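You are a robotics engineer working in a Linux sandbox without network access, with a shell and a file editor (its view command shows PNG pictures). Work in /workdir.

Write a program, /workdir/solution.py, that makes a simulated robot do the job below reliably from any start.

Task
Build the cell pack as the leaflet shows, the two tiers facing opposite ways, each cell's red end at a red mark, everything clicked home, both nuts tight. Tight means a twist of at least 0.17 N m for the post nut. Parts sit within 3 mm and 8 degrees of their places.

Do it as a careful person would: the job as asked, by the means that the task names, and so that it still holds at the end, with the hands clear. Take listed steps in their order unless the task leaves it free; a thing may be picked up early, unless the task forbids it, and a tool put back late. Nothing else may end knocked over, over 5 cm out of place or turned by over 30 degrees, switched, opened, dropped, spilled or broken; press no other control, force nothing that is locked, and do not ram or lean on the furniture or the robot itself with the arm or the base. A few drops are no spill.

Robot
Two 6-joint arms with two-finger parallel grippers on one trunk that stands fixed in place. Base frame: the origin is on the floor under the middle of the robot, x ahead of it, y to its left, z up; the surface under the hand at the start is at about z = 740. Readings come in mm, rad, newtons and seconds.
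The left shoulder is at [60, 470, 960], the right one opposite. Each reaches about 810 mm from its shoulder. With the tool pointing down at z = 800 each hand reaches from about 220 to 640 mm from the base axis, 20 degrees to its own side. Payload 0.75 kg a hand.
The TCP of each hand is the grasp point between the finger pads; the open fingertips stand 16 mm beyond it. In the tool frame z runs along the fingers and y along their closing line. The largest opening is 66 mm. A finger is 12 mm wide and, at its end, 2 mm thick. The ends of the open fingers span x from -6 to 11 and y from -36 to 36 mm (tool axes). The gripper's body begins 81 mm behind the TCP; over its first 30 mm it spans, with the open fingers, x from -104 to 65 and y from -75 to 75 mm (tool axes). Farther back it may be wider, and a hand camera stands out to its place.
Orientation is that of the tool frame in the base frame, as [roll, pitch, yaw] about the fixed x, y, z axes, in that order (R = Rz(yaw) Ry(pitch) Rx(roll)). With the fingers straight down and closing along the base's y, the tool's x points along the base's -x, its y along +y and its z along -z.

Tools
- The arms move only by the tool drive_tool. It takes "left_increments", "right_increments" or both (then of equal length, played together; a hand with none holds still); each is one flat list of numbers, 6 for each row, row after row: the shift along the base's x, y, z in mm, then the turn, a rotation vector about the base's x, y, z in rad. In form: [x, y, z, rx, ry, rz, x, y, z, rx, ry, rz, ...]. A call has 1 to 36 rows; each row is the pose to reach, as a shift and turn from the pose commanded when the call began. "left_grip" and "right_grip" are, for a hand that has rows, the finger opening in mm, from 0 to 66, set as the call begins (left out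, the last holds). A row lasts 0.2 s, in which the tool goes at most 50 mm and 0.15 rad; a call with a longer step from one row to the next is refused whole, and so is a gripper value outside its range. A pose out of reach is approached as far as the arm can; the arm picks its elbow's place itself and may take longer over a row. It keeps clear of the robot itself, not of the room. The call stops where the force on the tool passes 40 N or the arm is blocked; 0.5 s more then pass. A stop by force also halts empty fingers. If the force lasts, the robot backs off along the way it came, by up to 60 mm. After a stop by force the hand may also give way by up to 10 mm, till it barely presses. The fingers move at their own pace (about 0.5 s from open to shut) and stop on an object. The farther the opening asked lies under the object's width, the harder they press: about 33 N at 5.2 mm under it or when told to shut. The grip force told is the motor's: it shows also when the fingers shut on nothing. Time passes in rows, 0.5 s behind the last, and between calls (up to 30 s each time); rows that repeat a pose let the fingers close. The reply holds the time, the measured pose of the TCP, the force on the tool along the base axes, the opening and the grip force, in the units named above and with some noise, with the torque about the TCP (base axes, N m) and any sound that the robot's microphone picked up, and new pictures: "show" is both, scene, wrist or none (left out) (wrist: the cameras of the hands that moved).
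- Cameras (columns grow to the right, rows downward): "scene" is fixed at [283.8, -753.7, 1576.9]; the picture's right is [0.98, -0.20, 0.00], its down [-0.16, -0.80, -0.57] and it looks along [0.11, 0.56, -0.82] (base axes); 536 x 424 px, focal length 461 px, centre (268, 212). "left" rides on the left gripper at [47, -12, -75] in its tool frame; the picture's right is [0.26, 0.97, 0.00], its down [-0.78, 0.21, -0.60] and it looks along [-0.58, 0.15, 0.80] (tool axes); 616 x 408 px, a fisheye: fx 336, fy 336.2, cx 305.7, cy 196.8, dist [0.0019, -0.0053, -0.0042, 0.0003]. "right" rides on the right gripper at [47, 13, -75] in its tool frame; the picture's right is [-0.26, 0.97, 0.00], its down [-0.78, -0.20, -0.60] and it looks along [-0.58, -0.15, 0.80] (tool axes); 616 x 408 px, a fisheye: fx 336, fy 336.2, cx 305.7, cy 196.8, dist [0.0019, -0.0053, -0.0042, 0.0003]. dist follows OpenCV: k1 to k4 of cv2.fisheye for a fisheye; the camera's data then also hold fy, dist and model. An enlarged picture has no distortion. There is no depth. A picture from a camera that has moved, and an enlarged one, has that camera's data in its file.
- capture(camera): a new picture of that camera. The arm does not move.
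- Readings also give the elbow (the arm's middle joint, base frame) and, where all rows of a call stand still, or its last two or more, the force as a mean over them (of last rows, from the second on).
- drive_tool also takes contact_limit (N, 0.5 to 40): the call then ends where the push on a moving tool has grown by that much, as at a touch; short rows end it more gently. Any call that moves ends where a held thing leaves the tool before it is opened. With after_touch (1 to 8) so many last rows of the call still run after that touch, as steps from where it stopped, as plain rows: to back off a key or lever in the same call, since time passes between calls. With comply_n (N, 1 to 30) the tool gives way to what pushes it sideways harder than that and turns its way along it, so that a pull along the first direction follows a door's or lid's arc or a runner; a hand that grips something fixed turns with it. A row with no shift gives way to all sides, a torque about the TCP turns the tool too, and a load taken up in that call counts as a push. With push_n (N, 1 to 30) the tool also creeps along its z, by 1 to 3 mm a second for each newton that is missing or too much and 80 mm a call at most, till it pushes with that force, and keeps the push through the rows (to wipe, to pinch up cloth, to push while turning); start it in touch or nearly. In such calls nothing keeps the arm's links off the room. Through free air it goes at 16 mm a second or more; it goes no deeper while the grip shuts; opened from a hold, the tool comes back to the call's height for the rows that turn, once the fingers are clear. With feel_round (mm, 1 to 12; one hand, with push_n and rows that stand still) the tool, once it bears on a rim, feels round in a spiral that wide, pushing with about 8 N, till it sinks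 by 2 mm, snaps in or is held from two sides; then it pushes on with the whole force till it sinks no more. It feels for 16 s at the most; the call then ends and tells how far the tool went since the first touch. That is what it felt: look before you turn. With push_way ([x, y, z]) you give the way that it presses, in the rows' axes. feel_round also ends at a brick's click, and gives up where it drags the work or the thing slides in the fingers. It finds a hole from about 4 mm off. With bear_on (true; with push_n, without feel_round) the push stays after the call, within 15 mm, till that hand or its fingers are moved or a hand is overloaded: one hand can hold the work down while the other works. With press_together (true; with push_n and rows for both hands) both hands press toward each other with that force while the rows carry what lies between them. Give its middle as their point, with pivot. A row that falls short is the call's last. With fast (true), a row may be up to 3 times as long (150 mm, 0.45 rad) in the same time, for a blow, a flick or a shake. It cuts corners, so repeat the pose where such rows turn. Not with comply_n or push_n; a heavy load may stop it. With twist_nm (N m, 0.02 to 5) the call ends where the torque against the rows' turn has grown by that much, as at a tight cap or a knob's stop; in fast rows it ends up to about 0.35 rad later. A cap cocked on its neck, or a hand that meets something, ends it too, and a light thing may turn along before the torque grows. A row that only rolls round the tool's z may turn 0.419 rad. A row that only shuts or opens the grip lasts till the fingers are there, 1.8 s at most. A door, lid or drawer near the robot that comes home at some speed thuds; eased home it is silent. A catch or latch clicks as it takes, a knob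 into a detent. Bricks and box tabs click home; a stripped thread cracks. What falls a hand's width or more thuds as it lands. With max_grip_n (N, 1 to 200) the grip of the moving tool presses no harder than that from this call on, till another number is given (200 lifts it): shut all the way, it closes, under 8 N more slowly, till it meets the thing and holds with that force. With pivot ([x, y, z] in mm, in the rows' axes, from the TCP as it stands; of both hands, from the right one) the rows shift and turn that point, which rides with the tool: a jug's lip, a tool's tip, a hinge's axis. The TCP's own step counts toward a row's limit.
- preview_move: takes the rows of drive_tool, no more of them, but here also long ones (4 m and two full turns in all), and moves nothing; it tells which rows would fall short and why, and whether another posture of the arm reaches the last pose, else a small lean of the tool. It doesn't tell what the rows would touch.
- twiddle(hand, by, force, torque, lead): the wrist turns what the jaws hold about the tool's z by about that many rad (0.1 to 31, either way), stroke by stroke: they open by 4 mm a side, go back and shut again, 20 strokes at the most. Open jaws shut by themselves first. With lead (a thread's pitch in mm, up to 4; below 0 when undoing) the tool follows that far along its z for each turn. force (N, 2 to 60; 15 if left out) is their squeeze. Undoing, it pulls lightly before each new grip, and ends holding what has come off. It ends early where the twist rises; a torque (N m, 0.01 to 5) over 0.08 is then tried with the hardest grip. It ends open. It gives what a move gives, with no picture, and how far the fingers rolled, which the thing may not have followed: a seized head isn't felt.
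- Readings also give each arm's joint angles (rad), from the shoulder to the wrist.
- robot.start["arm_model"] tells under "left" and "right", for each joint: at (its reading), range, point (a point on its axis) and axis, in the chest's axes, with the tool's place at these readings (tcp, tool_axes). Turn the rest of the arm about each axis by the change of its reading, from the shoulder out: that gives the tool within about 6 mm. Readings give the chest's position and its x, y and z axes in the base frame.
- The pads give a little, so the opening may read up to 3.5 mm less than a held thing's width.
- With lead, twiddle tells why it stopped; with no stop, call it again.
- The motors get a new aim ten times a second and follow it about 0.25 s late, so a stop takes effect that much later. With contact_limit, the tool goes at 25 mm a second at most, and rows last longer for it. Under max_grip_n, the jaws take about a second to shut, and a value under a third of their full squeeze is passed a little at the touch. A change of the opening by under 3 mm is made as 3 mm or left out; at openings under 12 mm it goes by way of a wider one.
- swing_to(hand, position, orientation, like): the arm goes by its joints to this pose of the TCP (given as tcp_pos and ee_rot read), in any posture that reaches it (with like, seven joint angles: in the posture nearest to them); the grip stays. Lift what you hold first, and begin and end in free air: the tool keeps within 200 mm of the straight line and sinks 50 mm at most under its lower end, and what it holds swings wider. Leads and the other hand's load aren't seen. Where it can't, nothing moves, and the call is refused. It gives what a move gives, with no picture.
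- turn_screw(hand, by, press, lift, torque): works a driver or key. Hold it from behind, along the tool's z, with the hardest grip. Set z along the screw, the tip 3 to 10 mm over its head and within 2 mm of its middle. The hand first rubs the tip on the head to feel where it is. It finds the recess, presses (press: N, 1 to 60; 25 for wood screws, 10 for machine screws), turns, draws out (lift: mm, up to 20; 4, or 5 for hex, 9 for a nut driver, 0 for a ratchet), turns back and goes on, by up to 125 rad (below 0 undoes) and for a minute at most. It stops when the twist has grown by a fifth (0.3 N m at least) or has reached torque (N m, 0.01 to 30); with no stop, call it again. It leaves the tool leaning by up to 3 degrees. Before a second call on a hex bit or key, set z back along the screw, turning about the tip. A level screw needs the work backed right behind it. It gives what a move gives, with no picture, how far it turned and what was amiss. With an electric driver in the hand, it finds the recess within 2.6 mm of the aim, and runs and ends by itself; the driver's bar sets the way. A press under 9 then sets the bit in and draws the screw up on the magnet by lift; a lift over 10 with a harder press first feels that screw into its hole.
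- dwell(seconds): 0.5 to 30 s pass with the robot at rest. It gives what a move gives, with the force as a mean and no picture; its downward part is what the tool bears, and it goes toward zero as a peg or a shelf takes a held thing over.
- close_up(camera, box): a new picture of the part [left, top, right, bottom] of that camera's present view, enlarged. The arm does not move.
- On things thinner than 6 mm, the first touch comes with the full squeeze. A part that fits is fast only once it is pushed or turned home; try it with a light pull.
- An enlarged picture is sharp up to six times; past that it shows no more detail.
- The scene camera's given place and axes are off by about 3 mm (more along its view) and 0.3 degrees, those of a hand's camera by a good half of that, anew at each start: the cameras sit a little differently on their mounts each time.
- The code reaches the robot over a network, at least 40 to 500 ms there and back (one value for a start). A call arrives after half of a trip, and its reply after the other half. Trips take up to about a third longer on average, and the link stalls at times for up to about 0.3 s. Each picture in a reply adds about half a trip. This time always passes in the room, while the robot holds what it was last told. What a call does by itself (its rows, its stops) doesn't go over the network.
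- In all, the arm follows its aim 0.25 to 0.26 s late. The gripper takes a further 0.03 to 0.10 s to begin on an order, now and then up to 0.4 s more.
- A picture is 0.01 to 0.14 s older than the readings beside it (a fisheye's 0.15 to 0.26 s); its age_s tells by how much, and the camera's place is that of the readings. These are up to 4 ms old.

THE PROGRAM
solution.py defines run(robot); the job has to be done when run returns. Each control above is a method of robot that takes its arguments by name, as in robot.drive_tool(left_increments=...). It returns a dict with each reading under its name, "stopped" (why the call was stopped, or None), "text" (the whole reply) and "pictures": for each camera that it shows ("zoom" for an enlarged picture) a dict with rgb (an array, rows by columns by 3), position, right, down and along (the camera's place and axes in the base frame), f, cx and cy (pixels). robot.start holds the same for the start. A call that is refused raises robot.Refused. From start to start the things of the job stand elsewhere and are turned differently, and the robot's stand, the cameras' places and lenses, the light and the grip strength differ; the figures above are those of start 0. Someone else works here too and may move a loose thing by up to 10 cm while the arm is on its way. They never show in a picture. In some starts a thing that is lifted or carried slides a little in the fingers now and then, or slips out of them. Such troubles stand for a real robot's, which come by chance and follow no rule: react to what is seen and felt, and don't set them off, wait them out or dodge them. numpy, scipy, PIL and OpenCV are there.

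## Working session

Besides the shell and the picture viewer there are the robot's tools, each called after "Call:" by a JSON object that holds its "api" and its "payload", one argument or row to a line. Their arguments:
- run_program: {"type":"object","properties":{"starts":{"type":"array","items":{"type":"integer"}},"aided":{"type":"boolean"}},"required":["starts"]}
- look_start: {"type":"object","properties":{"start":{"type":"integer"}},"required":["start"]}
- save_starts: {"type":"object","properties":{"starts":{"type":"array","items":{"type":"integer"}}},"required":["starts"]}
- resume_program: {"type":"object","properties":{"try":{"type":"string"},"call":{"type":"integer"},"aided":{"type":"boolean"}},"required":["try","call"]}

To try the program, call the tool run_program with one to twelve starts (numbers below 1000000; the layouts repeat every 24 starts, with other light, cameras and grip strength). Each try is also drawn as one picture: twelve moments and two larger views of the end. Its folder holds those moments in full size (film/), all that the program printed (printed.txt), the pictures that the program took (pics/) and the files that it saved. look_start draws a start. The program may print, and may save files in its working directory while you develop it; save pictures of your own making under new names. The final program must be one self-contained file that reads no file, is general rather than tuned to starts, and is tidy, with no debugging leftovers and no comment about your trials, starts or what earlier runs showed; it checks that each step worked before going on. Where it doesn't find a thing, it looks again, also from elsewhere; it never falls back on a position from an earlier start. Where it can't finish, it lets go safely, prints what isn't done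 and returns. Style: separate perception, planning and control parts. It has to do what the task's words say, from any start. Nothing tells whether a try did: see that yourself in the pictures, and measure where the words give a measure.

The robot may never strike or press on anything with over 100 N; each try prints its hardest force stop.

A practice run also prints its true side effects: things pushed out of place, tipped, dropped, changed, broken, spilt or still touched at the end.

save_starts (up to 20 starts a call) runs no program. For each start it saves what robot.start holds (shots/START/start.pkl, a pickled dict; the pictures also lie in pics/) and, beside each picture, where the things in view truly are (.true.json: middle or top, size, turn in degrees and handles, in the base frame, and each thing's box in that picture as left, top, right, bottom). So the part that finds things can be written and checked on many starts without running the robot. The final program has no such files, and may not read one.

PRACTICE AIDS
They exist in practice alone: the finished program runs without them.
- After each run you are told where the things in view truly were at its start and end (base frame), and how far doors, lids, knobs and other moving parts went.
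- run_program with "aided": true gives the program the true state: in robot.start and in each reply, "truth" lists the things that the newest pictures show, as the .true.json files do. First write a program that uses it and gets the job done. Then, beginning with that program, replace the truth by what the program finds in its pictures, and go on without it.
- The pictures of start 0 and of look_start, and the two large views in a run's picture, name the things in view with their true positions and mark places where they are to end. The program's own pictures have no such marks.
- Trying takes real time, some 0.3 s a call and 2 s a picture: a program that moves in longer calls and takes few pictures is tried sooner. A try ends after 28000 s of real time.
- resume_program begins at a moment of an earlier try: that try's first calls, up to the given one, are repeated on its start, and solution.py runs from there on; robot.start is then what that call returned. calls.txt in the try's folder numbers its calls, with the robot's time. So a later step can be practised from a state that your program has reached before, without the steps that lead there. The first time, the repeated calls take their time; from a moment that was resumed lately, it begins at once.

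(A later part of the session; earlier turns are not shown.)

```bash
cd /workdir; cat src/i_skills.py
```

```text
# =====================================================================================
# Skills
# =====================================================================================

ROLL_END, TIGHT, TWIST_AIM = 2.8, 0.17, 0.26
PUSHES, FIRM_PUSH, HARD_PUSH, LIGHT_PUSH = (6, 11, 16, 21, 26, 31), (11, 42), (11, 50), (9,)
TIPS_SHUT, ALL_YAWS = 3.0, np.arange(0, 360, 20) * DEG


class Worker:
    """Both hands, with what they can do to the things of the world. One hand works while the other is parked."""

    def __init__(self, robot):
        self.link, self.world = Link(robot), World()
        self.hands = {side: Hand(self.link, side) for side in ('left', 'right')}
        self.arms = [hand.arm for hand in self.hands.values()]
        self.finder = Finder(self.world, self.arms)
        self.parked, self.sweeps = set(), 0

    def nearer_hand(self, point):
        return self.hands['left' if point[1] > 0 else 'right']

    def working_hand(self, point):
        """The hand that is at work near a point, or else the nearer one."""
        near = [hand for hand in self.hands.values() if np.linalg.norm(hand.tool[:2, 3] - point[:2]) < 130 and hand not in self.parked]
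        return near[0] if near else self.nearer_hand(point)

    def park(self, hand):
        if hand not in self.parked:
            self.travel(hand, hand.arm.joints(pose((310, hand.arm.sign * 520, 990), leaning(-hand.arm.sign * 0.5))))
            self.parked.add(hand)

    def engage(self, hand):
        for other in self.hands.values():
            if other is not hand:
                self.park(other)
        self.parked.discard(hand)

    def travel(self, hand, goal, grip=None):
        """Go to joint angles, over everything in the way."""
        gaps = sorted(float(round(gap)) for gap in (hand.gap, hand.gap if grip is None else grip))
        load = apply(hand.load, hand.held.kind.skin) if hand.held else None
        for _ in range(3):
            path = plan_transit(hand.arm, self.world.relief([hand.held]), hand.q, goal, gaps, load)
            if hand.arm.true_pose(path[1])[2, 3] > hand.tool[2, 3] + 12:
                hand.follow(paced(hand.arm, path[:2]))
                path = path[1:]
            hand.follow(paced(hand.arm, path, 0.7 if hand.held else 1.0), grip=grip)
            hand.anchor()
            if np.abs(hand.q - goal).max() < 0.08:
                return
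            self.lift(hand, 20)
        raise Failed(f'the {hand.side} hand does not get to its goal')

    def view(self, hand, target, wish, distance):
        """A picture of a point from about the wished side, or None if the hand can get none."""
        goal = plan_view(hand.arm, self.world.relief(), target, wish, distance)
        if goal is None:
            return None
        self.engage(hand)
        self.travel(hand, goal, WIDEST)
        return hand.picture()

    def locate(self, hand, thing, reach):
        """Find a large part within a reach of where it is expected, looking from several sides if need be."""
        for yaw, along in ((0, 0), (-50, -0.5), (50, 0.5), (-90, 0), (0, 1), (0, -1)):
            target = thing.middle + EY * along * reach[1]
            picture = self.view(hand, target, leaning(hand.arm.sign * yaw * DEG), 300)
            if picture is not None and self.finder.sight(picture, thing, reach) is not None:
                return picture
        raise Failed(f'the {thing.kind.name} is not to be seen')

    def study(self, hand, thing, views):
        """Look at a large part from several sides (yaw, tilt, heading of the tilt, distance), to calibrate the arm."""
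        for yaw, tilt, towards, distance in views:
            wish = leaning(hand.arm.sign * yaw * DEG, tilt * DEG, hand.arm.sign * towards * DEG)
            picture = self.view(hand, thing.middle + [0, hand.arm.sign * 20, 10], wish, distance)
            if picture is not None:
                self.finder.sight(picture, thing, (24, 24))

    def calibrate(self):
        """Find the deck, the base, the holder and the mat, and learn from them how the arms err."""
        left, right, world = self.hands['left'], self.hands['right'], self.world
        round_side_part = ((0, 0, 0, 210), (70, 20, 90, 170), (-70, 25, -90, 170), (0, 35, 0, 200))
        round_base = ((-50, 30, -60, 190), (30, 20, -60, 200), (-100, 25, -90, 170))
        deck = world.add(DECK, flat(550, -320, MAT_Z + RISER, 0))
        self.finder.sight_fingers(self.locate(right, deck, (110, 200)))
        self.study(right, deck, round_side_part)
        base = world.add(BASE, shift(y=ROW_PITCH, z=-RISER) @ deck.place)
        self.locate(right, base, (110, 110))
        self.study(right, base, round_base)
        holder = world.add(HOLDER, base.place @ flat(0, ROW_PITCH, 0, np.pi))
        self.finder.sight_fingers(self.locate(left, holder, (130, 130)))
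        self.study(left, holder, round_side_part)
        self.study(left, base, round_base)
        places = [shift(z=-RISER) @ deck.place @ shift(y=ROW_PITCH), base.place, holder.place @ flat(0, ROW_PITCH, 0, np.pi)]
        agreed = min(places, key=lambda place: sum(np.linalg.norm(place - other) for other in places))
        world.add(MAT, base.place if np.linalg.norm(agreed - base.place) < 10 else agreed)

    def survey(self, depth, wanted=None):
        """Note the loose parts up to a depth behind the table's edge, looking till every spot has shown or a wanted kind turns up."""
        spots, pictures = self.finder.open_ground(depth), []
        while len(spots) and not self.world.loose(wanted):
            near = spots[np.linalg.norm(spots - spots[0], axis=1) < 190]
            target = near[np.linalg.norm(near - near.mean(0), axis=1).argmin()]
            hand, self.sweeps = self.nearer_hand(target), self.sweeps + 1
            yaw, towards = hand.arm.sign * np.array([(-120, 60), (0, 180), (60, -120), (-60, 120)][self.sweeps % 4]) * DEG
            picture = self.view(hand, target, leaning(yaw, 12 * DEG, towards), 230)
            spots = spots[np.linalg.norm(spots - target, axis=1) > 35]
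            if picture is not None:
                self.finder.scan(picture)
                pictures.append(picture)
                spots = spots[~self.finder.shows_well(picture, spots)]
        return pictures

    def close_looks(self, thing, headings, edges=0):
        """Measure a small part from one heading after the other.

        Yields each enlarged picture in which it shows with more than so many points of its edges, and None for the others.
        """
        hand = self.nearer_hand(thing.middle)
        for towards in headings:
            if self.view(hand, thing.middle, leaning(towards, 14 * DEG, towards), 140) is not None:
                picture = hand.close_up(thing.middle, thing.kind.shape[0].radius + 18)
                fit = self.finder.measure(picture, thing)
                shows = fit.share > thing.kind.convincing and fit.count > edges
                if shows:
                    thing.place = fit.place
                yield picture if shows else None

    def inspect_cover(self, cover):
        """Look at the cover from several sides to tell which is the open one. Returns whether it is there."""
        across, votes, misses = heading(cover.place[:, 0 if abs(cover.place[2, 2]) > 0.7 else 2]), [], 0
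        for picture in self.close_looks(cover, across + np.array([0, 180, 35, -145, -35, 145]) * DEG, 95):
            if picture is None:
                misses += 1
            else:
                votes.append(self.finder.open_side(picture, cover))
            if misses > len(votes) + 2 or (len(votes) in (2, 4) and abs(sum(votes)) > 0.1):
                break
        if sum(votes) < 0:
            cover.place = cover.place @ COVER.overturned
        return len(votes) > 1

    def find_cover(self, pictures, middle, reach):
        for _, place in self.finder.search_cover(pictures, middle, reach)[:4]:
            if self.inspect_cover(self.world.add(COVER, place)):
                return
            self.world.things.pop()

    def look_over(self, point):
        """Look at the surroundings of a point from three sides, and note the loose parts."""
        hand, pictures = self.nearer_hand(point), []
        for towards in hand.arm.sign * np.array([-160, -40, 80]) * DEG:
            picture = self.view(hand, np.r_[point[:2] - 30 * rot(EZ * towards)[:2, 0], MAT_Z], leaning(towards, 14 * DEG, towards), 250)
            if picture is not None:
                self.finder.scan(picture)
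                pictures.append(picture)
        return pictures

    def look_for(self, thing):
        """Find a part again that has been moved or has fallen."""
        if thing.kind in LARGE:
            return self.relocate(thing)
        if thing in self.world.things:
            self.world.things.remove(thing)
        pictures = self.look_over(thing.middle)
        if thing.kind is COVER:
            self.find_cover(pictures, thing.middle, (130, 130))
        for found in self.world.loose(thing.kind):
            if np.linalg.norm(found.middle - thing.middle) < 8:
                found.failures, found.setbacks = thing.failures, thing.setbacks

    def relocate(self, thing):
        """Find a large part again, near where it was, on the mat or on the pack."""
        thing.landmark, last = None, thing.place
        levels = {HOLDER: (0, POST_TOP - 10, HOLDER_Z), DECK: (0, POST_TOP - 5), BASE: (0,)}[thing.kind]
        for yaw, along in ((0, 0), (-50, -70), (50, 70), (-90, 0), (0, -200), (0, 200)):
            centre = last[:3, 3] * [1, 1, 0] + [0, along, MAT_Z]
            hand = self.nearer_hand(centre)
            picture = self.view(hand, centre, leaning(hand.arm.sign * yaw * DEG), 300)
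            for level in levels:
                thing.place = flat(*centre[:2], MAT_Z + level, heading(last[:, 0]))
                fit = picture and self.finder.fit_level(picture, thing, (120, 120), 45)
                if fit:
                    thing.place = fit.place
                    return self.world.move_pack(self.world.the(BASE).place)
        thing.place = last
        raise Failed(f'the {thing.kind.name} is not to be found')

    def examine(self, hand, thing):
        """Measure a loose part, and its neighbours, from close above. Returns whether it shows clearly."""
        picture = hand.picture()
        self.finder.scan(picture)
        if thing not in self.world.things:
            return False
        if thing.kind in LARGE:
            fit = self.finder.fit_level(picture, thing) or self.finder.fit_level(picture, thing, (40, 40))
        else:
            fit = self.finder.measure(hand.close_up(thing.middle, thing.kind.shape[0].radius + 14), thing)
        if fit is None or fit.share < thing.kind.convincing * (0.85 - 0.1 * min(thing.failures, 2)):
            return False
        thing.place, thing.landmark = fit.place, None
        return True

    def clarify(self, thing):
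        """Look again, from elsewhere, at a part that did not show where it was expected."""
        thing.failures += 1
        if thing.kind in LARGE or thing not in self.world.things \
                or not any(self.close_looks(thing, (thing.failures + np.arange(3)) * 2.1)):
            self.look_for(thing)

    def approach(self, thing, plan):
        """Bring a hand over a part and measure it. Returns the tool's pose for the grip, or None if the plan no longer holds."""
        hand = self.hands[plan.arm.side]
        self.engage(hand)
        self.travel(hand, hand.arm.joints(raised(thing.place @ plan.pick_twin @ plan.grasp, HOVER)), WIDEST)
        if not self.examine(hand, thing):
            thing.setbacks.append(hand.tool)
            self.clarify(thing)
            return None
        tools = raised(thing.place @ thing.kind.twins @ plan.grasp, HOVER)
        steps = np.array([between(hand.tool, tool) for tool in tools])
        near = (np.linalg.norm(steps[:, :3], axis=1) < 20) & (np.linalg.norm(steps[:, 3:], axis=1) < 0.5)
        wanted = np.outer(near, np.arange(len(grasps_of(thing.kind)[0])) == plan.number)
        stance = Stances(hand.arm, self.world.relief([thing]), thing.kind, thing.place, Stances.PICKING, thing.shallowness + 1, 15, wanted)
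        if not np.isfinite(stance.costs[plan.number]):
            return None
        plan.pick_twin, plan.opening = stance.twins[plan.number], stance.openings[plan.number]
        return raised(thing.place @ plan.pick_twin @ plan.grasp, stance.lifts[plan.number])

    def grasp(self, hand, thing, plan, tool):
        """Come down on a part and shut the fingers on it."""
        tips = TIP + np.outer([-0.5, 0.5], EY * plan.opening)
        hand.grip(plan.opening)
        hand.follow(hand.arm.joints(np.array([raised(tool, height) for height in (HOVER - 4, HOVER - 8, 22, 16, 10, 5, 2, 0.5, 0)])))
        hand.settle(tool, tips, 1.5)
        if hand.miss(tool, tips)[1] < 10:
            nominal = inv(plan.grasp)
            hand.load = nudge(nominal, between(nominal, inv(hand.tool) @ thing.place @ plan.pick_twin) * [1, 0, 1, 0, 1, 0])
            hand.grip(0, max_grip_n=thing.kind.squeeze)
            if -5 < hand.gap - plan.width < 2.5:
                hand.held, hand.plan, hand.hold_gap, thing.held = thing, plan, hand.gap, True
                return
            hand.grip(plan.opening)
        thing.failures, thing.eluded = thing.failures + 1, True
        thing.setbacks.append(tool)
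        raise Failed(f'the fingers did not get hold of the {thing.kind.name}')

    def shove(self, thing):
        """Push a small part that lies too close to something to a freer spot. Returns whether that was tried."""
        plan, before = plan_shove(self.arms, self.world.relief([thing]), thing), thing.middle
        if plan is None:
            return False
        hand = self.hands[plan.arm.side]
        self.engage(hand)
        self.travel(hand, hand.arm.joints(raised(plan.tool, HOVER)), WIDEST)
        if self.examine(hand, thing) and np.linalg.norm(thing.middle - before) < 5:
            start = shift(*(thing.middle - before)) @ plan.tool
            hand.line(raised(start, 14), 5, grip=plan.gap)
            hand.settle(raised(start, 14), [TIP], 1.5)
            hand.line(start, 4)
            hand.settle(start, [TIP], 1.5)
            if hand.miss(start, [TIP])[1] < 3:
                hand.line(shift(*plan.step) @ start, 4, rest=1)
                hand.line(shift(*plan.step - 6 * unit(plan.step)) @ start, 4)
                thing.place = shift(*plan.step) @ thing.place
            self.lift(hand, HOVER)
        self.look_for(thing)
        return True

    def release(self, hand, opening):
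        hand.let_go().place = hand.tool @ hand.load @ inv(hand.plan.put_twin)
        hand.grip(opening)

    def lift(self, hand, height):
        hand.unjam()
        hand.line(raised(hand.tool, height), 10)
        hand.anchor()

    def measure_load(self, hand):
        """Measure how the held part sits in the fingers. Returns the whole picture."""
        thing, whole = hand.held, hand.picture()
        picture = whole if thing.kind in LARGE else hand.close_up(thing.middle, thing.kind.shape[0].radius + 14)
        fit = self.finder.fit_held(picture, thing)
        if fit.share > 0.45:
            thing.place, hand.load = fit.place, inv(picture.tool) @ fit.place
        return whole

    def set_down(self, hand):
        """Put the held part down on the place of its plan, if that is still free."""
        plan, thing = hand.plan, hand.held
        self.travel(hand, hand.arm.joints(raised(plan.goal @ plan.put_twin @ inv(hand.load), HOVER)))
        self.finder.scan(self.measure_load(hand))
        points = apply(plan.goal, thing.kind.skin)
        if self.world.relief([thing]).height(points, 4).max() > points[:, 2].min() + 6:
            raise Failed(f'the place for the {thing.kind.name} is taken')
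        tool = plan.goal @ plan.put_twin @ inv(hand.load)
        hand.line(raised(tool, 5), 6)
        above = hand.miss(tool, [TIP])[1]
        if above < 11:
            hand.sink(above + 6, [TIP])
        if hand.miss(tool, [TIP])[1] > 7:
            self.world.unseen.append(([box(around(0, 90), around(0, 90), (-10, above), GROUND)], shift(*points.mean(0))))
            raise Failed(f'something lies on the place for the {thing.kind.name}')
        hand.command([hand.balance(hand.q)])
        self.release(hand, plan.width + 12)
        self.lift(hand, HOVER)

    def put_away(self, hand):
        """Set the held part down on a free place in front of the pack."""
        thing, pick = hand.held, hand.plan.pick
        self.lift(hand, HOVER)
        pick.costs = np.where(np.arange(len(pick.costs)) == hand.plan.number, 0, np.inf)
        near = FRONT + EY * hand.arm.sign * 100
        hand.plan = plan_removal([pick], self.world.relief([thing]), thing, thing.kind.rests, near) or hand.plan
        self.set_down(hand)

    def slide(self, hand, goal):
        """Drag the held base over the mat, aiming the farther ahead the more it lags."""
        tool, lead = goal @ inv(hand.load), np.zeros(6)
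        for _ in range(5):
            hand.line(nudge(raised(tool, 3), lead), 7, rest=1)
            lag = between(hand.tool, tool) * [1, 1, 0, 0, 0, 1]
            if np.linalg.norm(lag[:2]) < 3:
                break
            lead = np.clip(lead + 0.9 * lag, -35, 35)
        hand.command(np.linspace(hand.aim, hand.balance(hand.q), 3)[1:])
        self.release(hand, 22)
        self.lift(hand, HOVER + 10)
        self.find_pack(hand)

    def find_pack(self, hand):
        picture = hand.picture()
        if not any(self.finder.track_pack(picture, reach) for reach in (4, 9, 16)):
            raise Failed('the pack does not show clearly')

    def review_pack(self):
        """Look at the pack from above, and at what lies on and round it."""
        base = self.world.the(BASE)
        picture = self.view(self.working_hand(base.middle), base.middle, leaning(0), 220)
        if picture is not None and any(self.finder.track_pack(picture, reach) for reach in (4, 9, 16)):
            self.finder.scan(picture)
        else:
            self.relocate(base)

    def seated(self, hand, height=0.0):
        """The tool's pose at which the held part is a height above its seat."""
        return raised(self.world.the(BASE).place @ hand.plan.seat.home @ hand.plan.put_twin @ inv(hand.load), height)

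    def rehearse(self, plan):
        """Measure the pack from where the hand will hold a part that is large enough to hide it."""
        hand = self.hands[plan.arm.side]
        self.engage(hand)
        self.travel(hand, hand.arm.joints(raised(plan.goal @ plan.put_twin @ plan.grasp, plan.seat.entry + 15)), WIDEST)
        self.find_pack(hand)

    def gauge(self, hand):
        """Measure the held part and, unless it hides that, the pack. Returns the part's guides in the tool's frame."""
        self.measure_load(hand)
        if hand.held.kind not in LARGE:
            self.find_pack(hand)
        return apply(hand.load @ inv(hand.plan.put_twin), hand.plan.seat.guides)

    def line_up(self, hand, seat, offset):
        """Bring the held part just over its seat, or an offset beside it. Returns its guides and the tool's pose at the seat's mouth."""
        guides = self.gauge(hand)
        hand.line(self.seated(hand, seat.entry + 7), 5)
        hand.settle(self.seated(hand, seat.entry + 6), guides, 2.5)
        if seat.kind is not CELL:
            guides = self.gauge(hand)
        mouth = shift(*offset) @ self.seated(hand, seat.entry)
        hand.align(mouth, guides, 1.2 if seat.kind is CELL else 0.35)
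        if seat.kind is not CELL and hand.miss(mouth, guides)[1] > 8:
            hand.sink(hand.miss(mouth, guides)[1] - 4.5, guides)
            hand.align(mouth, guides, 0.35, 5)
        return guides, mouth

    def astray(self, hand, seat):
        """How far the held part's guides are from their homes."""
        return apply(hand.held.place @ inv(hand.plan.put_twin), seat.guides) - apply(self.world.the(BASE).place @ seat.home, seat.guides)

    def enter(self, hand, seat, offset, feeling):
        """Lower the held part into its seat, `feeling` for the way if it catches. Returns how far its guides stay from their homes."""
        def caught():
            return feeling and -seat.bite < hand.miss(mouth, guides)[1] < BLOCKED

        guides, mouth = self.line_up(hand, seat, offset)
        hand.sink(hand.miss(mouth, guides)[1] + 7, guides)
        if caught():
            hand.press(raised(mouth, -5), guides.mean(0), [3])
        if caught():
            hand.feel()
        if seat.kind is NUT:
            self.gauge(hand)
        elif hand.miss(mouth, guides)[1] <= -seat.bite:
            hand.line(self.seated(hand, seat.give + seat.drop), 3.5, rest=1)
        if seat.kind not in (CELL, NUT):
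            self.measure_load(hand)
        return self.astray(hand, seat)

    def press_in(self, hand, seat):
        """Press the held part down in its seat. Returns whether it is still there."""
        clicks = self.link.clicks
        hand.press(self.seated(hand), apply(hand.load @ inv(hand.plan.put_twin), seat.guides.mean(0)), seat.forces)
        if seat.clicks and self.link.clicks == clicks:
            self.measure_load(hand)
        return self.link.clicks > clicks or seat.admits(self.astray(hand, seat))

    def find_way_in(self, hand, seat):
        """Enter the held part into its seat, trying several times; one that proves to be upside down is put away.

        A part that slides off to one side is tried farther towards the other. So is a cover that rides on one end.
        """
        thing, offset, doubts, clicks = hand.held, np.zeros(2), 0, self.link.clicks
        self.travel(hand, hand.arm.joints(self.seated(hand, seat.entry + 20)))
        for attempt in range(5):
            offsets = self.enter(hand, seat, offset, seat.kind is not NUT or attempt > 1)
            heights, slid, clicked = offsets[:, 2], offsets[:, :2].mean(0), self.link.clicks > clicks
            if seat.overturned(heights) and not clicked:
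                doubts += 1
            elif seat.admits(offsets):
                if clicked or not seat.forces or self.press_in(hand, seat):
                    return
            elif seat.kind is COVER:
                drawn = between(self.seated(hand), hand.tool)[1] - offset[1]
                offset[1] += 1.2 * np.clip((heights[1] - heights[0]) / 4 - drawn / 2, -1, 1)
            elif seat.kind is not NUT and np.linalg.norm(slid) > 3:
                offset -= 0.8 * unit(slid)
            self.lift(hand, max(seat.entry + 15 - self.astray(hand, seat)[:, 2].min(), 10))
            if doubts > 1:
                self.put_away(hand)
                thing.place = thing.place @ thing.kind.overturned
                raise Failed(f'the {thing.kind.name} was upside down')
        raise Failed(f'the {seat.name} does not go into its place')

    def insert(self, hand):
        """Put the held part into its seat and let go of it."""
        thing, seat, clicks = hand.held, hand.plan.seat, self.link.clicks
        self.find_way_in(hand, seat)
        thing.clicked = self.link.clicks > clicks
        if seat.kind is NUT:
            hand.bear_down(1.0)
            hand.roll(hand.aim[5] + 0.8, 0.2)
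        self.release(hand, hand.plan.width + (3.5 if seat.kind is CELL else 12))
        thing.seat, thing.place = seat, self.world.the(BASE).place @ seat.home
        if seat.kind is not NUT:
            self.lift(hand, 22)

    def measure_seated(self, hand, thing):
        """How high above its home a part is, or None if it doesn't show in its seat."""
        seat = thing.seat
        self.find_pack(hand)
        picture = hand.picture() if thing.kind in LARGE else hand.close_up(thing.middle, thing.kind.shape[0].radius + 16)
        fit, place = self.finder.fit_seated(picture, thing, min(seat.entry, 11))
        in_line = np.linalg.norm(place[:2, 3]) < 2.5 and place[2, 2] > np.cos(8 * DEG)
        low = place[2, 3] < (seat.entry + 1 if thing.kind is NUT else seat.give + 6)
        return place[2, 3] if fit.share > thing.kind.convincing - 0.1 and in_line and low else None

    @staticmethod
    def unseat(thing):
        """Count a part that is astray as loose again."""
        thing.place, thing.seat = raised(thing.place, thing.seat.entry / 2), None
        thing.failures += 1
        raise Failed(f'the {thing.kind.name} does not sit in its place')

    def inspect_seat(self, hand, thing):
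        """Check a part in its seat from one side after the other, till it shows there. Returns how high above its home it is."""
        for towards in (-20, -75, 35):
            self.view(hand, thing.middle, leaning(hand.arm.sign * (towards + 20) * DEG, 30 * DEG, hand.arm.sign * towards * DEG), 170)
            height = self.measure_seated(hand, thing)
            if height is not None:
                return height
        self.unseat(thing)

    def push_home(self, hand, thing, along, forces):
        """Press with the fingertips on a part, a share of its length off its middle: till it clicks, if it is one that does."""
        seat, clicks = thing.seat, self.link.clicks
        gap, yaws = (8.0, (0, np.pi)) if thing.kind is CELL else (TIPS_SHUT, ALL_YAWS)
        top = shift(*along * np.diff(seat.guides, axis=0)[0] * (thing.kind not in LARGE) + EZ * seat.top)
        tool = plan_push(hand.arm, self.world.relief(), thing.place @ top, gap, yaws, hand.tool)
        if tool is None:
            raise Failed(f'the fingertips cannot get at the {thing.kind.name}')
        on_part, step = inv(thing.place) @ tool, between(hand.tool, raised(tool, seat.give + 8))
        if np.linalg.norm(step[3:]) > 0.3 or np.linalg.norm(step[:2]) > 25 or step[2] > 0:
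            self.travel(hand, hand.arm.joints(raised(tool, seat.give + 22)), 30.0)
            self.find_pack(hand)
        tool, point = thing.place @ on_part, apply(inv(on_part), top[:3, 3])
        touch = raised(tool, seat.give + 2)
        hand.line(raised(touch, 6), 4, grip=gap)
        hand.align(touch, [point], 1.2)
        hand.sink(hand.miss(touch, [point])[1] + 2, [point])
        if hand.miss(tool, [point])[1] > seat.entry - seat.bite + 1.5:
            self.unseat(thing)
        hand.press(tool, point, forces if seat.clicks else LIGHT_PUSH)
        thing.clicked = self.link.clicks > clicks
        self.lift(hand, 30)

    def secure(self, hand, thing):
        """Make a part that is in its seat fast there: clicked home, lying flat, or screwed tight."""
        seat = thing.seat
        if thing.kind is NUT:
            self.tighten(hand, thing, self.run_down(hand, thing))
            hand.grip(36.0)
            return self.lift(hand, 25)
        heights = []
        for along, forces in ((0, PUSHES), (0.25, FIRM_PUSH), (-0.25, HARD_PUSH)):
            if not thing.clicked and (seat.clicks or along):
                if thing.kind is not CELL and hand.arm.sign * thing.middle[1] < -10:
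                    hand = self.nearer_hand(thing.middle)
                    self.engage(hand)
                self.push_home(hand, thing, along, forces)
            if thing.clicked:
                return
            heights.append(self.inspect_seat(hand, thing))
            if heights[-1] < 2 and not seat.clicks:
                return
        if np.median(heights) > 0.6:
            raise Failed(f'the {seat.name} is not home')

    def reach_nut(self, hand, nut):
        """Bring the open fingers down round a nut on its post."""
        self.travel(hand, hand.arm.joints(raised(over_nut(nut, QUARTER), 30)), 36.0)
        self.find_pack(hand)
        hand.line(over_nut(nut, QUARTER), 5)

    def regrip_nut(self, hand, nut, angle, squeeze):
        """Open, measure the pack and the nut on its post, wind the wrist back and shut again. Returns the nut's height over its seat."""
        if np.linalg.norm(hand.tool[:3, 3] - nut.middle) > 20:
            self.reach_nut(hand, nut)
        hand.bear_down(0)
        hand.roll(hand.q[0] + hand.arm.sign * QUARTER, 0.4, grip=36.0)
        hand.anchor()
        height = self.measure_seated(hand, nut)
        if height is None:
            self.lift(hand, 25)
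            height = self.inspect_seat(hand, nut)
            self.reach_nut(hand, nut)
        hand.roll(angle, 0.4)
        hand.settle(over_nut(nut, heading(hand.tool[:, 0])), [TIP], 0.8)
        hand.grip(0, max_grip_n=squeeze)
        return height

    def run_down(self, hand, nut):
        """Spin a nut down its post with a light grip till it is felt and seen to sit. Returns the wrist's idle torque."""
        idle = []
        for _ in range(14):
            height = self.regrip_nut(hand, nut, -ROLL_END, 14.0)
            hand.bear_down(0.3 if height < nut.seat.entry - 2.5 else 1.0)
            if not hand.roll(ROLL_END, 0.3 if height > 2.2 else 0.165, twist_nm=0.09):
                idle.append(hand.twist)
            elif height < 1.8:
                return max(np.median(idle), 0.04) if idle else 0.06
        raise Failed('the nut does not run down its post')

    def tighten(self, hand, nut, idle):
        """Turn a nut on in small steps with the hardest grip, till the twist is well over what is asked. Returns that twist."""
        best = 0.0
        for _ in range(3):
            self.regrip_nut(hand, nut, -1.0, 200.0)
            twists = [0.0]
            while len(twists) < 20 and best < TWIST_AIM:
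                hand.roll(hand.aim[5] + (0.04 if twists[-1] > 0.1 else 0.08), 0.05)
                twists.append(hand.twist - idle)
                best = max(best, min(twists[-2:]))
            hand.roll(hand.q[5], 0.05)
            if best > TIGHT + 0.03:
                return best
        raise Failed('the nut does not get tight')
```

```bash
cd /workdir; cat src/j_job.py src/b_parts.py
```

```text
# =====================================================================================
# The job
# =====================================================================================

FRONT_STRIP, WHOLE_DEPTH = 220, 380


class Job:
    """Builds the pack step by step, in the leaflet's order."""

    def __init__(self, robot):
        self.worker = Worker(robot)
        self.world, self.arms = self.worker.world, self.worker.arms

    def take(self, choose):
        """Get hold of the part and by the plan that `choose` gives, choosing anew if a close look spoils the plan. Returns the hand."""
        for _ in range(5):
            thing, plan = choose()
            if (plan is None or thing.eluded) and thing.kind not in LARGE and self.worker.shove(thing):
                continue
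            if plan is None:
                self.worker.clarify(thing)
                continue
            if plan.seat and thing.kind in LARGE:
                self.worker.rehearse(plan)
            tool = self.worker.approach(thing, plan)
            if tool is not None:
                hand = self.worker.hands[plan.arm.side]
                self.worker.grasp(hand, thing, plan, tool)
                return hand
        raise Failed(f'no hand can get at the {thing.kind.name}')

    @staticmethod
    def persist(step, mend, tries):
        """Do a step, and after a trouble `mend` things and do it again. Returns whether it got done."""
        for attempt in range(tries):
            try:
                if attempt:
                    mend()
                step()
                return True
            except (Failed, np.linalg.LinAlgError) as trouble:
                print(f'Trouble: {trouble}.')
        return False

    def free_hands(self):
        """Raise the hand that is at work and empty it: what it still holds goes to a free place."""
        for hand in self.worker.hands.values():
            if hand in self.worker.parked:
                continue
            hand.anchor()
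            if hand.held and hand.held.kind is not BASE:
                self.worker.put_away(hand)
                continue
            if hand.held:
                hand.let_go()
            if hand.gap > hand.opening + 3:
                hand.grip(min(hand.gap + 12, WIDEST))
            self.worker.lift(hand, HOVER)

    def recover(self):
        """After a trouble: empty the hands, and find the pack and whatever has fallen."""
        self.free_hands()
        if self.world.the(MAT):
            self.worker.review_pack()
        for hand in self.worker.hands.values():
            while hand.lost:
                self.worker.look_for(hand.lost.pop())
                self.world.seat_fallen()

    def search(self, depth, wanted=None):
        """Look over the table for the loose parts, the clear cover too if that is missing."""
        pictures = self.worker.survey(depth, wanted)
        if pictures and not self.world.the(COVER):
            self.worker.find_cover(pictures, apply(self.world.the(MAT).place, (TABLE_SPAN[0][0] + depth / 2, 0, 0)), (depth / 2, 520))

    def look_around(self):
        self.world.things = []
        self.worker.calibrate()
        self.search(FRONT_STRIP)
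        if not self.world.complete():
            self.search(WHOLE_DEPTH)
        self.world.unseen = []

    def move_aside(self, thing, reserved):
        def choose():
            if thing not in self.world.things:
                raise Failed(f'the {thing.kind.name} is not where it was')
            picks = pick_stances(self.arms, self.world.relief([thing]), thing)
            rests = thing.kind.rests[:1] if thing.kind is NUT else thing.kind.rests
            return thing, plan_removal(picks, self.world.relief([thing], reserved), thing, rests, thing.middle)

        hand = self.take(choose)
        self.worker.lift(hand, 20)
        self.worker.set_down(hand)

    def draw_base_near(self):
        """Slide the base to where the hands can work on it from above."""
        base = self.world.the(BASE)
        for _ in range(10):
            goal, in_way = plan_workplace(self.arms, self.world)
            if goal is None:
                raise Failed('there is no room to work on the base')
            if in_way:
                self.move_aside(min(in_way, key=lambda thing: thing.kind is HOLDER), [([swept_by_base(base.place, goal, 20)], np.eye(4))])
            elif np.linalg.norm(goal[:2, 3] - base.place[:2, 3]) < 10:
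                return
            else:
                relief = self.world.relief([base])
                plan = cheapest(Transfer(pick, Stances(pick.arm, relief, BASE, goal, Stances.PUTTING, 1.0))
                                for pick in pick_stances(self.arms, relief, base))
                if plan is None:
                    raise Failed('no hand can get at the base')
                hand, tool = self.worker.hands[plan.arm.side], self.worker.approach(base, plan)
                if tool is not None and not plan_workplace(self.arms, self.world)[1]:
                    self.worker.grasp(hand, base, plan, tool)
                    self.worker.slide(hand, goal)
        raise Failed('the base does not get to its workplace')

    def find_loose(self, kind):
        """The loose parts of a kind; if none is known, the whole table is looked over for one."""
        if not self.world.loose(kind):
            self.search(WHOLE_DEPTH, kind)
        if not self.world.loose(kind):
            raise Failed(f'no {kind.name} is to be seen')
        return self.world.loose(kind)

    def choose_part(self, seat):
        """A loose part for a seat, and its transfer: into the seat if one can be had, or else to a stopover."""
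        things, options = self.find_loose(seat.kind), []
        things = [thing for thing in things if self.world.on_pack(thing)] or things
        puts = seat_stances(self.arms, self.world.relief(things), seat, self.world.the(BASE).place)
        for thing in sorted(things, key=lambda thing: (thing.failures, -thing.middle[1] * np.sign(seat.home[1, 3]))):
            picks = pick_stances(self.arms, self.world.relief([thing]), thing)
            plan = cheapest(Transfer(pick, put) for pick, put in zip(picks, puts))
            options.append((plan.cost + thing.failures if plan else np.inf, thing, picks, plan))
            if options[-1][0] < GOOD_ENOUGH:
                break
        _, thing, _, plan = min(options, key=lambda option: option[0])
        if plan:
            plan.seat = seat
            return thing, plan
        for _, thing, picks, _ in options:
            relief = self.world.relief([thing])
            plan = plan_stopover(picks, puts, relief, seat.kind, True) or plan_stopover(picks, puts, relief, seat.kind, False)
            if plan:
                break
        return thing, plan

    def fetch(self, seat):
        """Take up a part so that it can go into its seat. Returns the hand."""
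        for _ in range(6):
            hand = self.take(lambda: self.choose_part(seat))
            self.worker.lift(hand, 20)
            if hand.plan.seat:
                return hand
            self.worker.set_down(hand)
        raise Failed(f'the {seat.name} cannot be brought to its place')

    def fill(self, seat):
        if not self.world.seated_in(seat):
            self.worker.insert(self.fetch(seat))
        thing = self.world.seated_in(seat)
        hand = self.worker.working_hand(thing.middle)
        self.worker.engage(hand)
        self.worker.secure(hand, thing)
        if self.world.used_up(seat.kind):
            for phantom in self.world.loose(seat.kind):
                self.world.things.remove(phantom)

    def withdraw(self):
        self.free_hands()
        for hand in self.worker.hands.values():
            self.worker.park(hand)

    def run(self):
        to_do = list(LEAFLET)
        if self.persist(self.look_around, self.recover, 3) and self.persist(self.draw_base_near, self.recover, 6):
            while to_do and self.persist(lambda: self.fill(to_do[0]), self.recover, 6):
                to_do.pop(0)
        print('Not done: ' + ', '.join(seat.name for seat in to_do) if to_do else 'The pack is built.')
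        if not self.persist(self.withdraw, self.free_hands, 4):
            print('Not done: taking the hands away')


def run(robot):
    Job(robot).run()


# =====================================================================================
# The parts. The pack's frame has its origin under the middle between the posts, x away
# from the robot, y along the posts' line and z up.
# =====================================================================================

WHITE, RED, YELLOW, GREEN = (230, 230, 230), (210, 40, 40), (230, 190, 30), (40, 160, 70)
TEAL, BRASS, STEEL, SLATE = (30, 160, 170), (190, 140, 30), (170, 170, 170), (75, 78, 92)
DARK, BLACK, GROUND, FINGER = (45, 45, 50), (15, 15, 15), (150, 150, 150), (1, 2, 3)
MAT_BLUE, WOOD, SMOKE, BOARD = (145, 155, 180), (215, 200, 160), (105, 120, 145), (40, 140, 75)
IS_RED, IS_GOLD, IS_GREEN, IS_TEAL = range(4)
TINT_OF = {RED: IS_RED, YELLOW: IS_GOLD, BRASS: IS_GOLD, GREEN: IS_GREEN, BOARD: IS_GREEN, TEAL: IS_TEAL}

MAT_Z, TABLE_Z, RISER = 750.0, 740.0, 8.0
ROW_PITCH, MAT_SPAN, TABLE_SPAN = 270.0, ((-206.5, 118.5), (-399.5, 399.5)), ((-272, 400), (-750, 750))
BAYS = (-73.5, -46.5, -19.5, 19.5, 46.5, 73.5)
PLATE, TIER, BAY_FLOOR = 7.2, 22.7, 2.9
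PLATE_SPAN = (-55.6, 49.6), (-117.6, 117.6)
POST_Y, POST_TOP = 99.0, 65.0
CELL_RADIUS, CELL_LENGTH = 9.15, 65.0
DECK_TOP, BLOCK_TOP, SOCKET_TOP = 5.0, 18.9, 16.0
SOCKET_AT, SLOT_Y = (-28.0, -56.0), 19.0
NUT_TOP, BLADE, NOSE = 17.0, 11.5, 9.1
FUSE_SIZE, PLUG_SIZE, COVER_SIZE = (8.9, 28.8, 21.3), (9.9, 16.8, 19.8), (20.0, 80.0, 40.2)


def mark(xs, ys, z, colour):
    return box(xs, ys, (z, z + 0.05), colour)


def tray_shape(z):
    """One tier of bays with its red marks at +x."""
    top, floor = z + TIER, z + BAY_FLOOR
    solids = [box((-44, 44), (-87, 87), (z, floor), WHITE), box((-34, 34), (-4.9, 4.9), (z, top - 0.3), WHITE)]
    for side in (-1, 1):
        wall = ((44, z), (44, top), (34.8, top), (32.9, top - 3.1), (32.9, z))
        solids.append(Solid([(side * x, y, h) for x, h in wall for y in (-87, 87)], WHITE))
        solids.append(box((-16, 16), (side * 87, side * 111), (z, top), WHITE))
    divider = ((9.6, z), (9.6, z + 11.9), (11.6, z + 14.5), (13.5, z + 14.5), (13.5, z))
    for y in BAYS:
        solids += [Solid([(x, y + side * d, h) for d, h in divider for x in (-32.9, 32.9)], WHITE) for side in (-1, 1)]
        solids += [mark((35.5, 43.4), around(y, 22), top, RED), box((44, 44.05), around(y, 22), (z + 7.6, z + 20.8), RED),
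                   mark(around(20, 15), around(y, 4), floor, RED), mark(around(20, 4), around(y, 15), floor, RED)]
    return solids


def deck_shape():
    solids = [box((-44, 44), (-110.5, 110.5), (0, DECK_TOP), SLATE), box((-8, 8), (-38, 38), (DECK_TOP, BLOCK_TOP), DARK),
              mark((-24, -15), (-31, -7), DECK_TOP, GREEN), mark((-24, -15), (7, 31), DECK_TOP, YELLOW),
              box((16.1, 40), (-70, 70), (DECK_TOP, 6.4), BOARD),
              box(around(SOCKET_AT[0], 12.1), around(SOCKET_AT[1], 19.1), (DECK_TOP, SOCKET_TOP), YELLOW)]
    solids += [box(around(27.5, 10.8), around(y, 9.9), (6.4, 8.5), DARK) for y in (-55, -40, -10, 25, 40, 55)]
    for side in (-1, 1):
        solids.append(rod((0, side * 98.7, 0), 2, 4.1, (DECK_TOP, DECK_TOP + 0.05), BLACK))
        solids.append(mark(around(0, 5.7), around(side * SLOT_Y, 27.7), BLOCK_TOP, BLACK))
    return solids


def base_shape():
    posts = [rod((0, side * POST_Y, 0), 2, 2.85, (PLATE, POST_TOP), STEEL, 12) for side in (-1, 1)]
    return tray_shape(PLATE) + posts + [box(*PLATE_SPAN, (0, PLATE - 0.3), DARK), box((-55.3, -45.7), (42.4, 69.8), (PLATE - 0.3, 18.6), YELLOW)]


def holder_shape():
    return tray_shape(0) + [rod((0, side * POST_Y, 0), 2, 3.9, (TIER, TIER + 0.05), BLACK) for side in (-1, 1)]


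def pegs(length, height):
    return [box(around(x, length), around(side * (166 + 19 * k), 2.8), (0, height), DARK)
            for x in (-125.2, -173.5) for side in (-1, 1) for k in range(12)]


def mat_shape():
    """The mat with its pegs and stands, and the table under it."""
    solids = [box(*MAT_SPAN, (TABLE_Z - MAT_Z, 0), MAT_BLUE), box(*TABLE_SPAN, (-40, TABLE_Z - MAT_Z), WOOD)]
    solids += pegs(7.8, 3.7)
    stands = ((-15.5, 12.5, 19.5, 10), (42, 9.6, 32.5, 13), (100.5, 9.6, 32.5, 13))
    return solids + [box(around(-173, thick), around(y, wide), (0, high), DARK) for y, thick, wide, high in stands]


def with_tints(solids, wanted):
    return [solid for solid in solids if TINT_OF.get(solid.colour) in wanted]


def block(size, colour, bevel=0.0):
    return box(around(0, size[0]), around(0, size[1]), (0, size[2]), colour, bevel)


def fuse_shape(colour):
    return [block(FUSE_SIZE, colour, 0.5)] + [box((-0.5, 0.5), (side * 4.5, side * 12.5), (-BLADE, 0), STEEL) for side in (-1, 1)]


def cover_shape():
    points = block(np.add(COVER_SIZE, (0, 0, 1)), SMOKE, 1.0).points - EZ
    return [Solid(points[points[:, 2] > -0.5], SMOKE)]


class Grip:
    """A place to hold a part by. The fingers come down the frame's z, close along its y and reach `depths` below it.

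    The point `centre` of the pads (along the tool's x) goes to one of the `spots` on the frame's x. A poor hold has a `flaw`.
    """

    def __init__(self, frame, width, depths, spots=(0,), centre=3.6, flaw=0.0):
        self.frame, self.width, self.depths, self.spots, self.centre, self.flaw = frame, width, depths, spots, centre, flaw


def block_grips(size, axes=(0, 1, 2), prongs=0.0):
    """Grips on a block from each of its sides, closing along some of its axes; those along z take in the prongs under it."""
    size, grips = np.array(size), []
    for up in np.vstack([np.eye(3), -np.eye(3)]):
        for across in (np.eye(3)[axis] for axis in axes if not up[axis]):
            along, extra = np.cross(across, up), prongs * across[2]
            height, length = np.abs(up) @ size, np.abs(along) @ size
            depth, spots = min(height / 2 - 0.7, 6.0), np.linspace(-1, 1, 3 if length < 30 else 5) * (length / 2 - 7)
            frame = pose(EZ * (size[2] - extra) / 2 + up * max(height / 2 - 9, 0), np.stack([along, across, up], 1))
            grips.append(Grip(frame, across @ size + extra, (depth, depth - 3), spots, flaw=3.0 * (extra > 0)))
    return grips


class Kind:
    """A sort of part: its shape, its grips, its first solids' tints, the turns in which it rests and those that leave it the same."""

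    def __init__(self, name, shape, grips=(), tints=(), rests=((0, 0, 0),), twins=((0, 0, 0),), squeeze=200.0, convincing=0.7):
        self.name, self.shape, self.grips, self.tints, self.squeeze, self.convincing = name, shape, grips, tints, squeeze, convincing
        self.skin = skin(shape, 4.0) if grips else None
        self.cores = [solid.middle + 0.7 * (skin([solid], solid.radius / 4) - solid.middle) for solid in shape[:len(tints)]]
        self.twins = np.array([spin(turn) for turn in twins])
        self.rests = [self.resting(spin(turn)) for turn in rests]
        self.overturned = pose(EZ * shape[0].points[:, 2].max(), rot(UPSIDE_DOWN))

    def resting(self, turned):
        """The pose in which the part, so turned, lies centred on the level z = 0."""
        points = apply(turned, np.vstack([solid.points for solid in self.shape]))
        middle = (points.min(0) + points.max(0)) / 2
        return shift(-middle[0], -middle[1], -points[:, 2].min()) @ turned


QUARTER = np.pi / 2
UPRIGHT, ON_FACE, ON_END, UPSIDE_DOWN = (0, 0, 0), (0, QUARTER, 0), (QUARTER, 0, 0), (0, np.pi, 0)
EITHER_WAY = ((0, 0, 0), (0, 0, np.pi))

MAT = Kind('mat', mat_shape())
BASE = Kind('base', base_shape(), [Grip(shift(z=PLATE + TIER - 3.8), 9.8, (3.3,), (-12, -6, 0, 6, 12))])
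HOLDER = Kind('upper holder', holder_shape(), [Grip(flat(x, y, TIER - 9, QUARTER), 11.0, (7.0, 3.0), (-1.5, 0, 1.5))
                                             for x in (-38.5, 38.5) for y in BAYS[2:4]])
DECK = Kind('fuse deck', deck_shape(), [Grip(flat(0, 0, BLOCK_TOP - 7, QUARTER), 16.0, (5.0,), (-8, 0, 8))])
CELL = Kind('cell', [rod((0, 0, 0), 0, CELL_RADIUS, (-31.75, 16.75), TEAL), rod((0, 0, 0), 0, CELL_RADIUS, (16.75, 31.75), RED)],
            [Grip(np.eye(4), 2 * CELL_RADIUS, (4.0,), (-16, -8, 0, 8, 16))], (IS_TEAL, IS_RED),
            twins=[EX * angle * DEG for angle in (0, -5, 5, -10, 10, -20, 20, -32, 32)])
NUT = Kind('nut', [rod((0, 0, 0), 2, 11.15, (8, NUT_TOP), BRASS), rod((0, 0, 0), 2, 6.8, (0, 8), BRASS),
                   rod((0, 0, 0), 2, 3.28, (NUT_TOP, NUT_TOP + 0.05), BLACK)],
           [Grip(shift(z=12.5), 22.5, (9.0,), centre=2.0), Grip(pose(EZ * 12.5, rot(ON_FACE)), 22.5, (7.0,)),
            Grip(pose(EZ * 12.5, rot(UPSIDE_DOWN)), 22.5, (3.3,))], (IS_GOLD,), (UPRIGHT, (0, 70 * DEG, 0), ON_FACE, UPSIDE_DOWN),
           [EZ * angle * DEG for angle in range(0, 360, 10)], convincing=0.45)
YELLOW_FUSE, GREEN_FUSE = (Kind(name, fuse_shape(colour), block_grips(FUSE_SIZE, prongs=BLADE), (tint,), (ON_FACE, ON_END), EITHER_WAY)
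                           for name, colour, tint in (('yellow fuse', YELLOW, IS_GOLD), ('green fuse', GREEN, IS_GREEN)))
PLUG = Kind('plug', [block(PLUG_SIZE, RED, 0.9), box(around(0, 5.6), around(0, 12.85), (-NOSE, 0), YELLOW, 0.2)],
            block_grips(PLUG_SIZE, prongs=NOSE), (IS_RED, IS_GOLD), (ON_FACE, ON_END), EITHER_WAY)
COVER = Kind('cover', cover_shape(), block_grips(COVER_SIZE, (0, 2)), (), (ON_FACE, UPRIGHT, UPSIDE_DOWN, ON_END), EITHER_WAY, 15.0, 0.6)

LARGE, FUSES = (BASE, HOLDER, DECK), (YELLOW_FUSE, GREEN_FUSE)
STOCK = {CELL: 12, NUT: 2, YELLOW_FUSE: 1, GREEN_FUSE: 1, PLUG: 1, COVER: 1}

# Room to leave for the leaflet behind the mat, the cloth beside it and the pegs on it.
SURROUNDINGS = [box((135, 400), (-235, 235), (-10, 350), WHITE), box((-40, 400), (-800, -425), (-10, 60), DARK)] + pegs(12, 6.5)
# The robot's own stand, which it keeps its hands clear of.
STAND_SHAPE = [box((100, 180), (-600, 600), (700, 850), DARK), box((100, 158), (-600, 600), (700, 950), DARK)]
# A part that stops this far above its seat's mouth is held up by something else.
BLOCKED = 9.0


class Seat:
    """A part's `home` in the pack, with heights above that: at `entry` its `guides` meet the pack, `bite` lower they are surely
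    in, and at `give` it comes to rest, let go from `drop` higher. It is pressed with `forces` while held, and after that on its `top`.
    """

    def __init__(self, name, kind, home, guides, entry, top, forces=(), bite=3.0, give=0.0, drop=0.0):
        self.name, self.kind, self.home, self.guides = name, kind, home, np.array(guides, float)
        self.entry, self.top, self.forces, self.bite, self.give, self.drop = entry, top, forces, bite, give, drop
        self.clicks = kind not in (HOLDER, DECK, NUT)
        self.shape = moved(kind.shape, home)

    def admits(self, offsets):
        """Whether a part is in, with its guides so far off their homes. A nut is once it is down and centred on its post."""
        aside, heights = np.linalg.norm(offsets[:, :2], axis=1).max(), offsets[:, 2]
        if self.kind is NUT:
            return 2 < heights[0] and (heights[0] < self.entry + 0.3 if aside < 1.4 else aside < 2.2 and heights[0] < self.entry - 1)
        if self.kind is CELL:
            return aside < 10 and heights.min() > -6 and heights.mean() < self.entry - self.bite
        return aside < 5 and heights.min() > -6 and heights.max() < self.entry - self.bite

    def overturned(self, heights):
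        """Whether a part that has stopped at these heights without a click is upside down: a cover then lands on the fuses,
        and a fuse on the block, without meeting its contacts.
        """
        return heights.min() > self.entry + BLOCKED if self.kind is COVER else self.kind in FUSES and heights.max() < 2.8


def cell_seats(tier, z, yaw):
    return [Seat(f'{tier} cell {k + 1}', CELL, flat(0, BAYS[k], z + BAY_FLOOR + CELL_RADIUS, yaw), [(-32, 0, 0), (32, 0, 0)],
                 20.0, 8.2, bite=2.0, give=10.5, drop=2.5) for k in (5, 4, 0, 1, 2, 3)]


HOLDER_Z, DECK_Z = PLATE + TIER, PLATE + 2 * TIER
HOLES, RISING = [(0, -POST_Y, 0), (0, POST_Y, 0)], (6, 11, 16, 21)
HOLDER_SEAT = Seat('upper holder', HOLDER, flat(0, 0, HOLDER_Z, np.pi), HOLES, POST_TOP - HOLDER_Z, TIER, (6,))
DECK_SEAT = Seat('fuse deck', DECK, shift(z=DECK_Z), HOLES, POST_TOP - DECK_Z, BLOCK_TOP, (6,))
NUT_SEATS = [Seat(f'{side} nut', NUT, shift(0, y, DECK_Z + DECK_TOP), [(0, 0, 0)], POST_TOP - DECK_Z - DECK_TOP, NUT_TOP, bite=0.8)
             for side, y in (('left', POST_Y), ('right', -POST_Y))]
FUSE_SEATS = [Seat(kind.name, kind, shift(0, y, DECK_Z + BLOCK_TOP), [(0, -8, -BLADE), (0, 8, -BLADE)], BLADE, FUSE_SIZE[2], RISING)
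              for kind, y in ((YELLOW_FUSE, SLOT_Y), (GREEN_FUSE, -SLOT_Y))]
COVER_SEAT = Seat('cover', COVER, shift(z=DECK_Z + DECK_TOP), [(0, -38, 0), (0, 38, 0)], BLOCK_TOP - DECK_TOP, COVER_SIZE[2], bite=6.0)
PLUG_SEAT = Seat('plug', PLUG, shift(*SOCKET_AT, DECK_Z + SOCKET_TOP), [(0, -5, -NOSE), (0, 5, -NOSE)], NOSE, PLUG_SIZE[2], RISING)
LEAFLET = [*cell_seats('lower', PLATE, 0), HOLDER_SEAT, *cell_seats('upper', HOLDER_Z, np.pi), DECK_SEAT, *NUT_SEATS, *FUSE_SEATS, COVER_SEAT, PLUG_SEAT]
```

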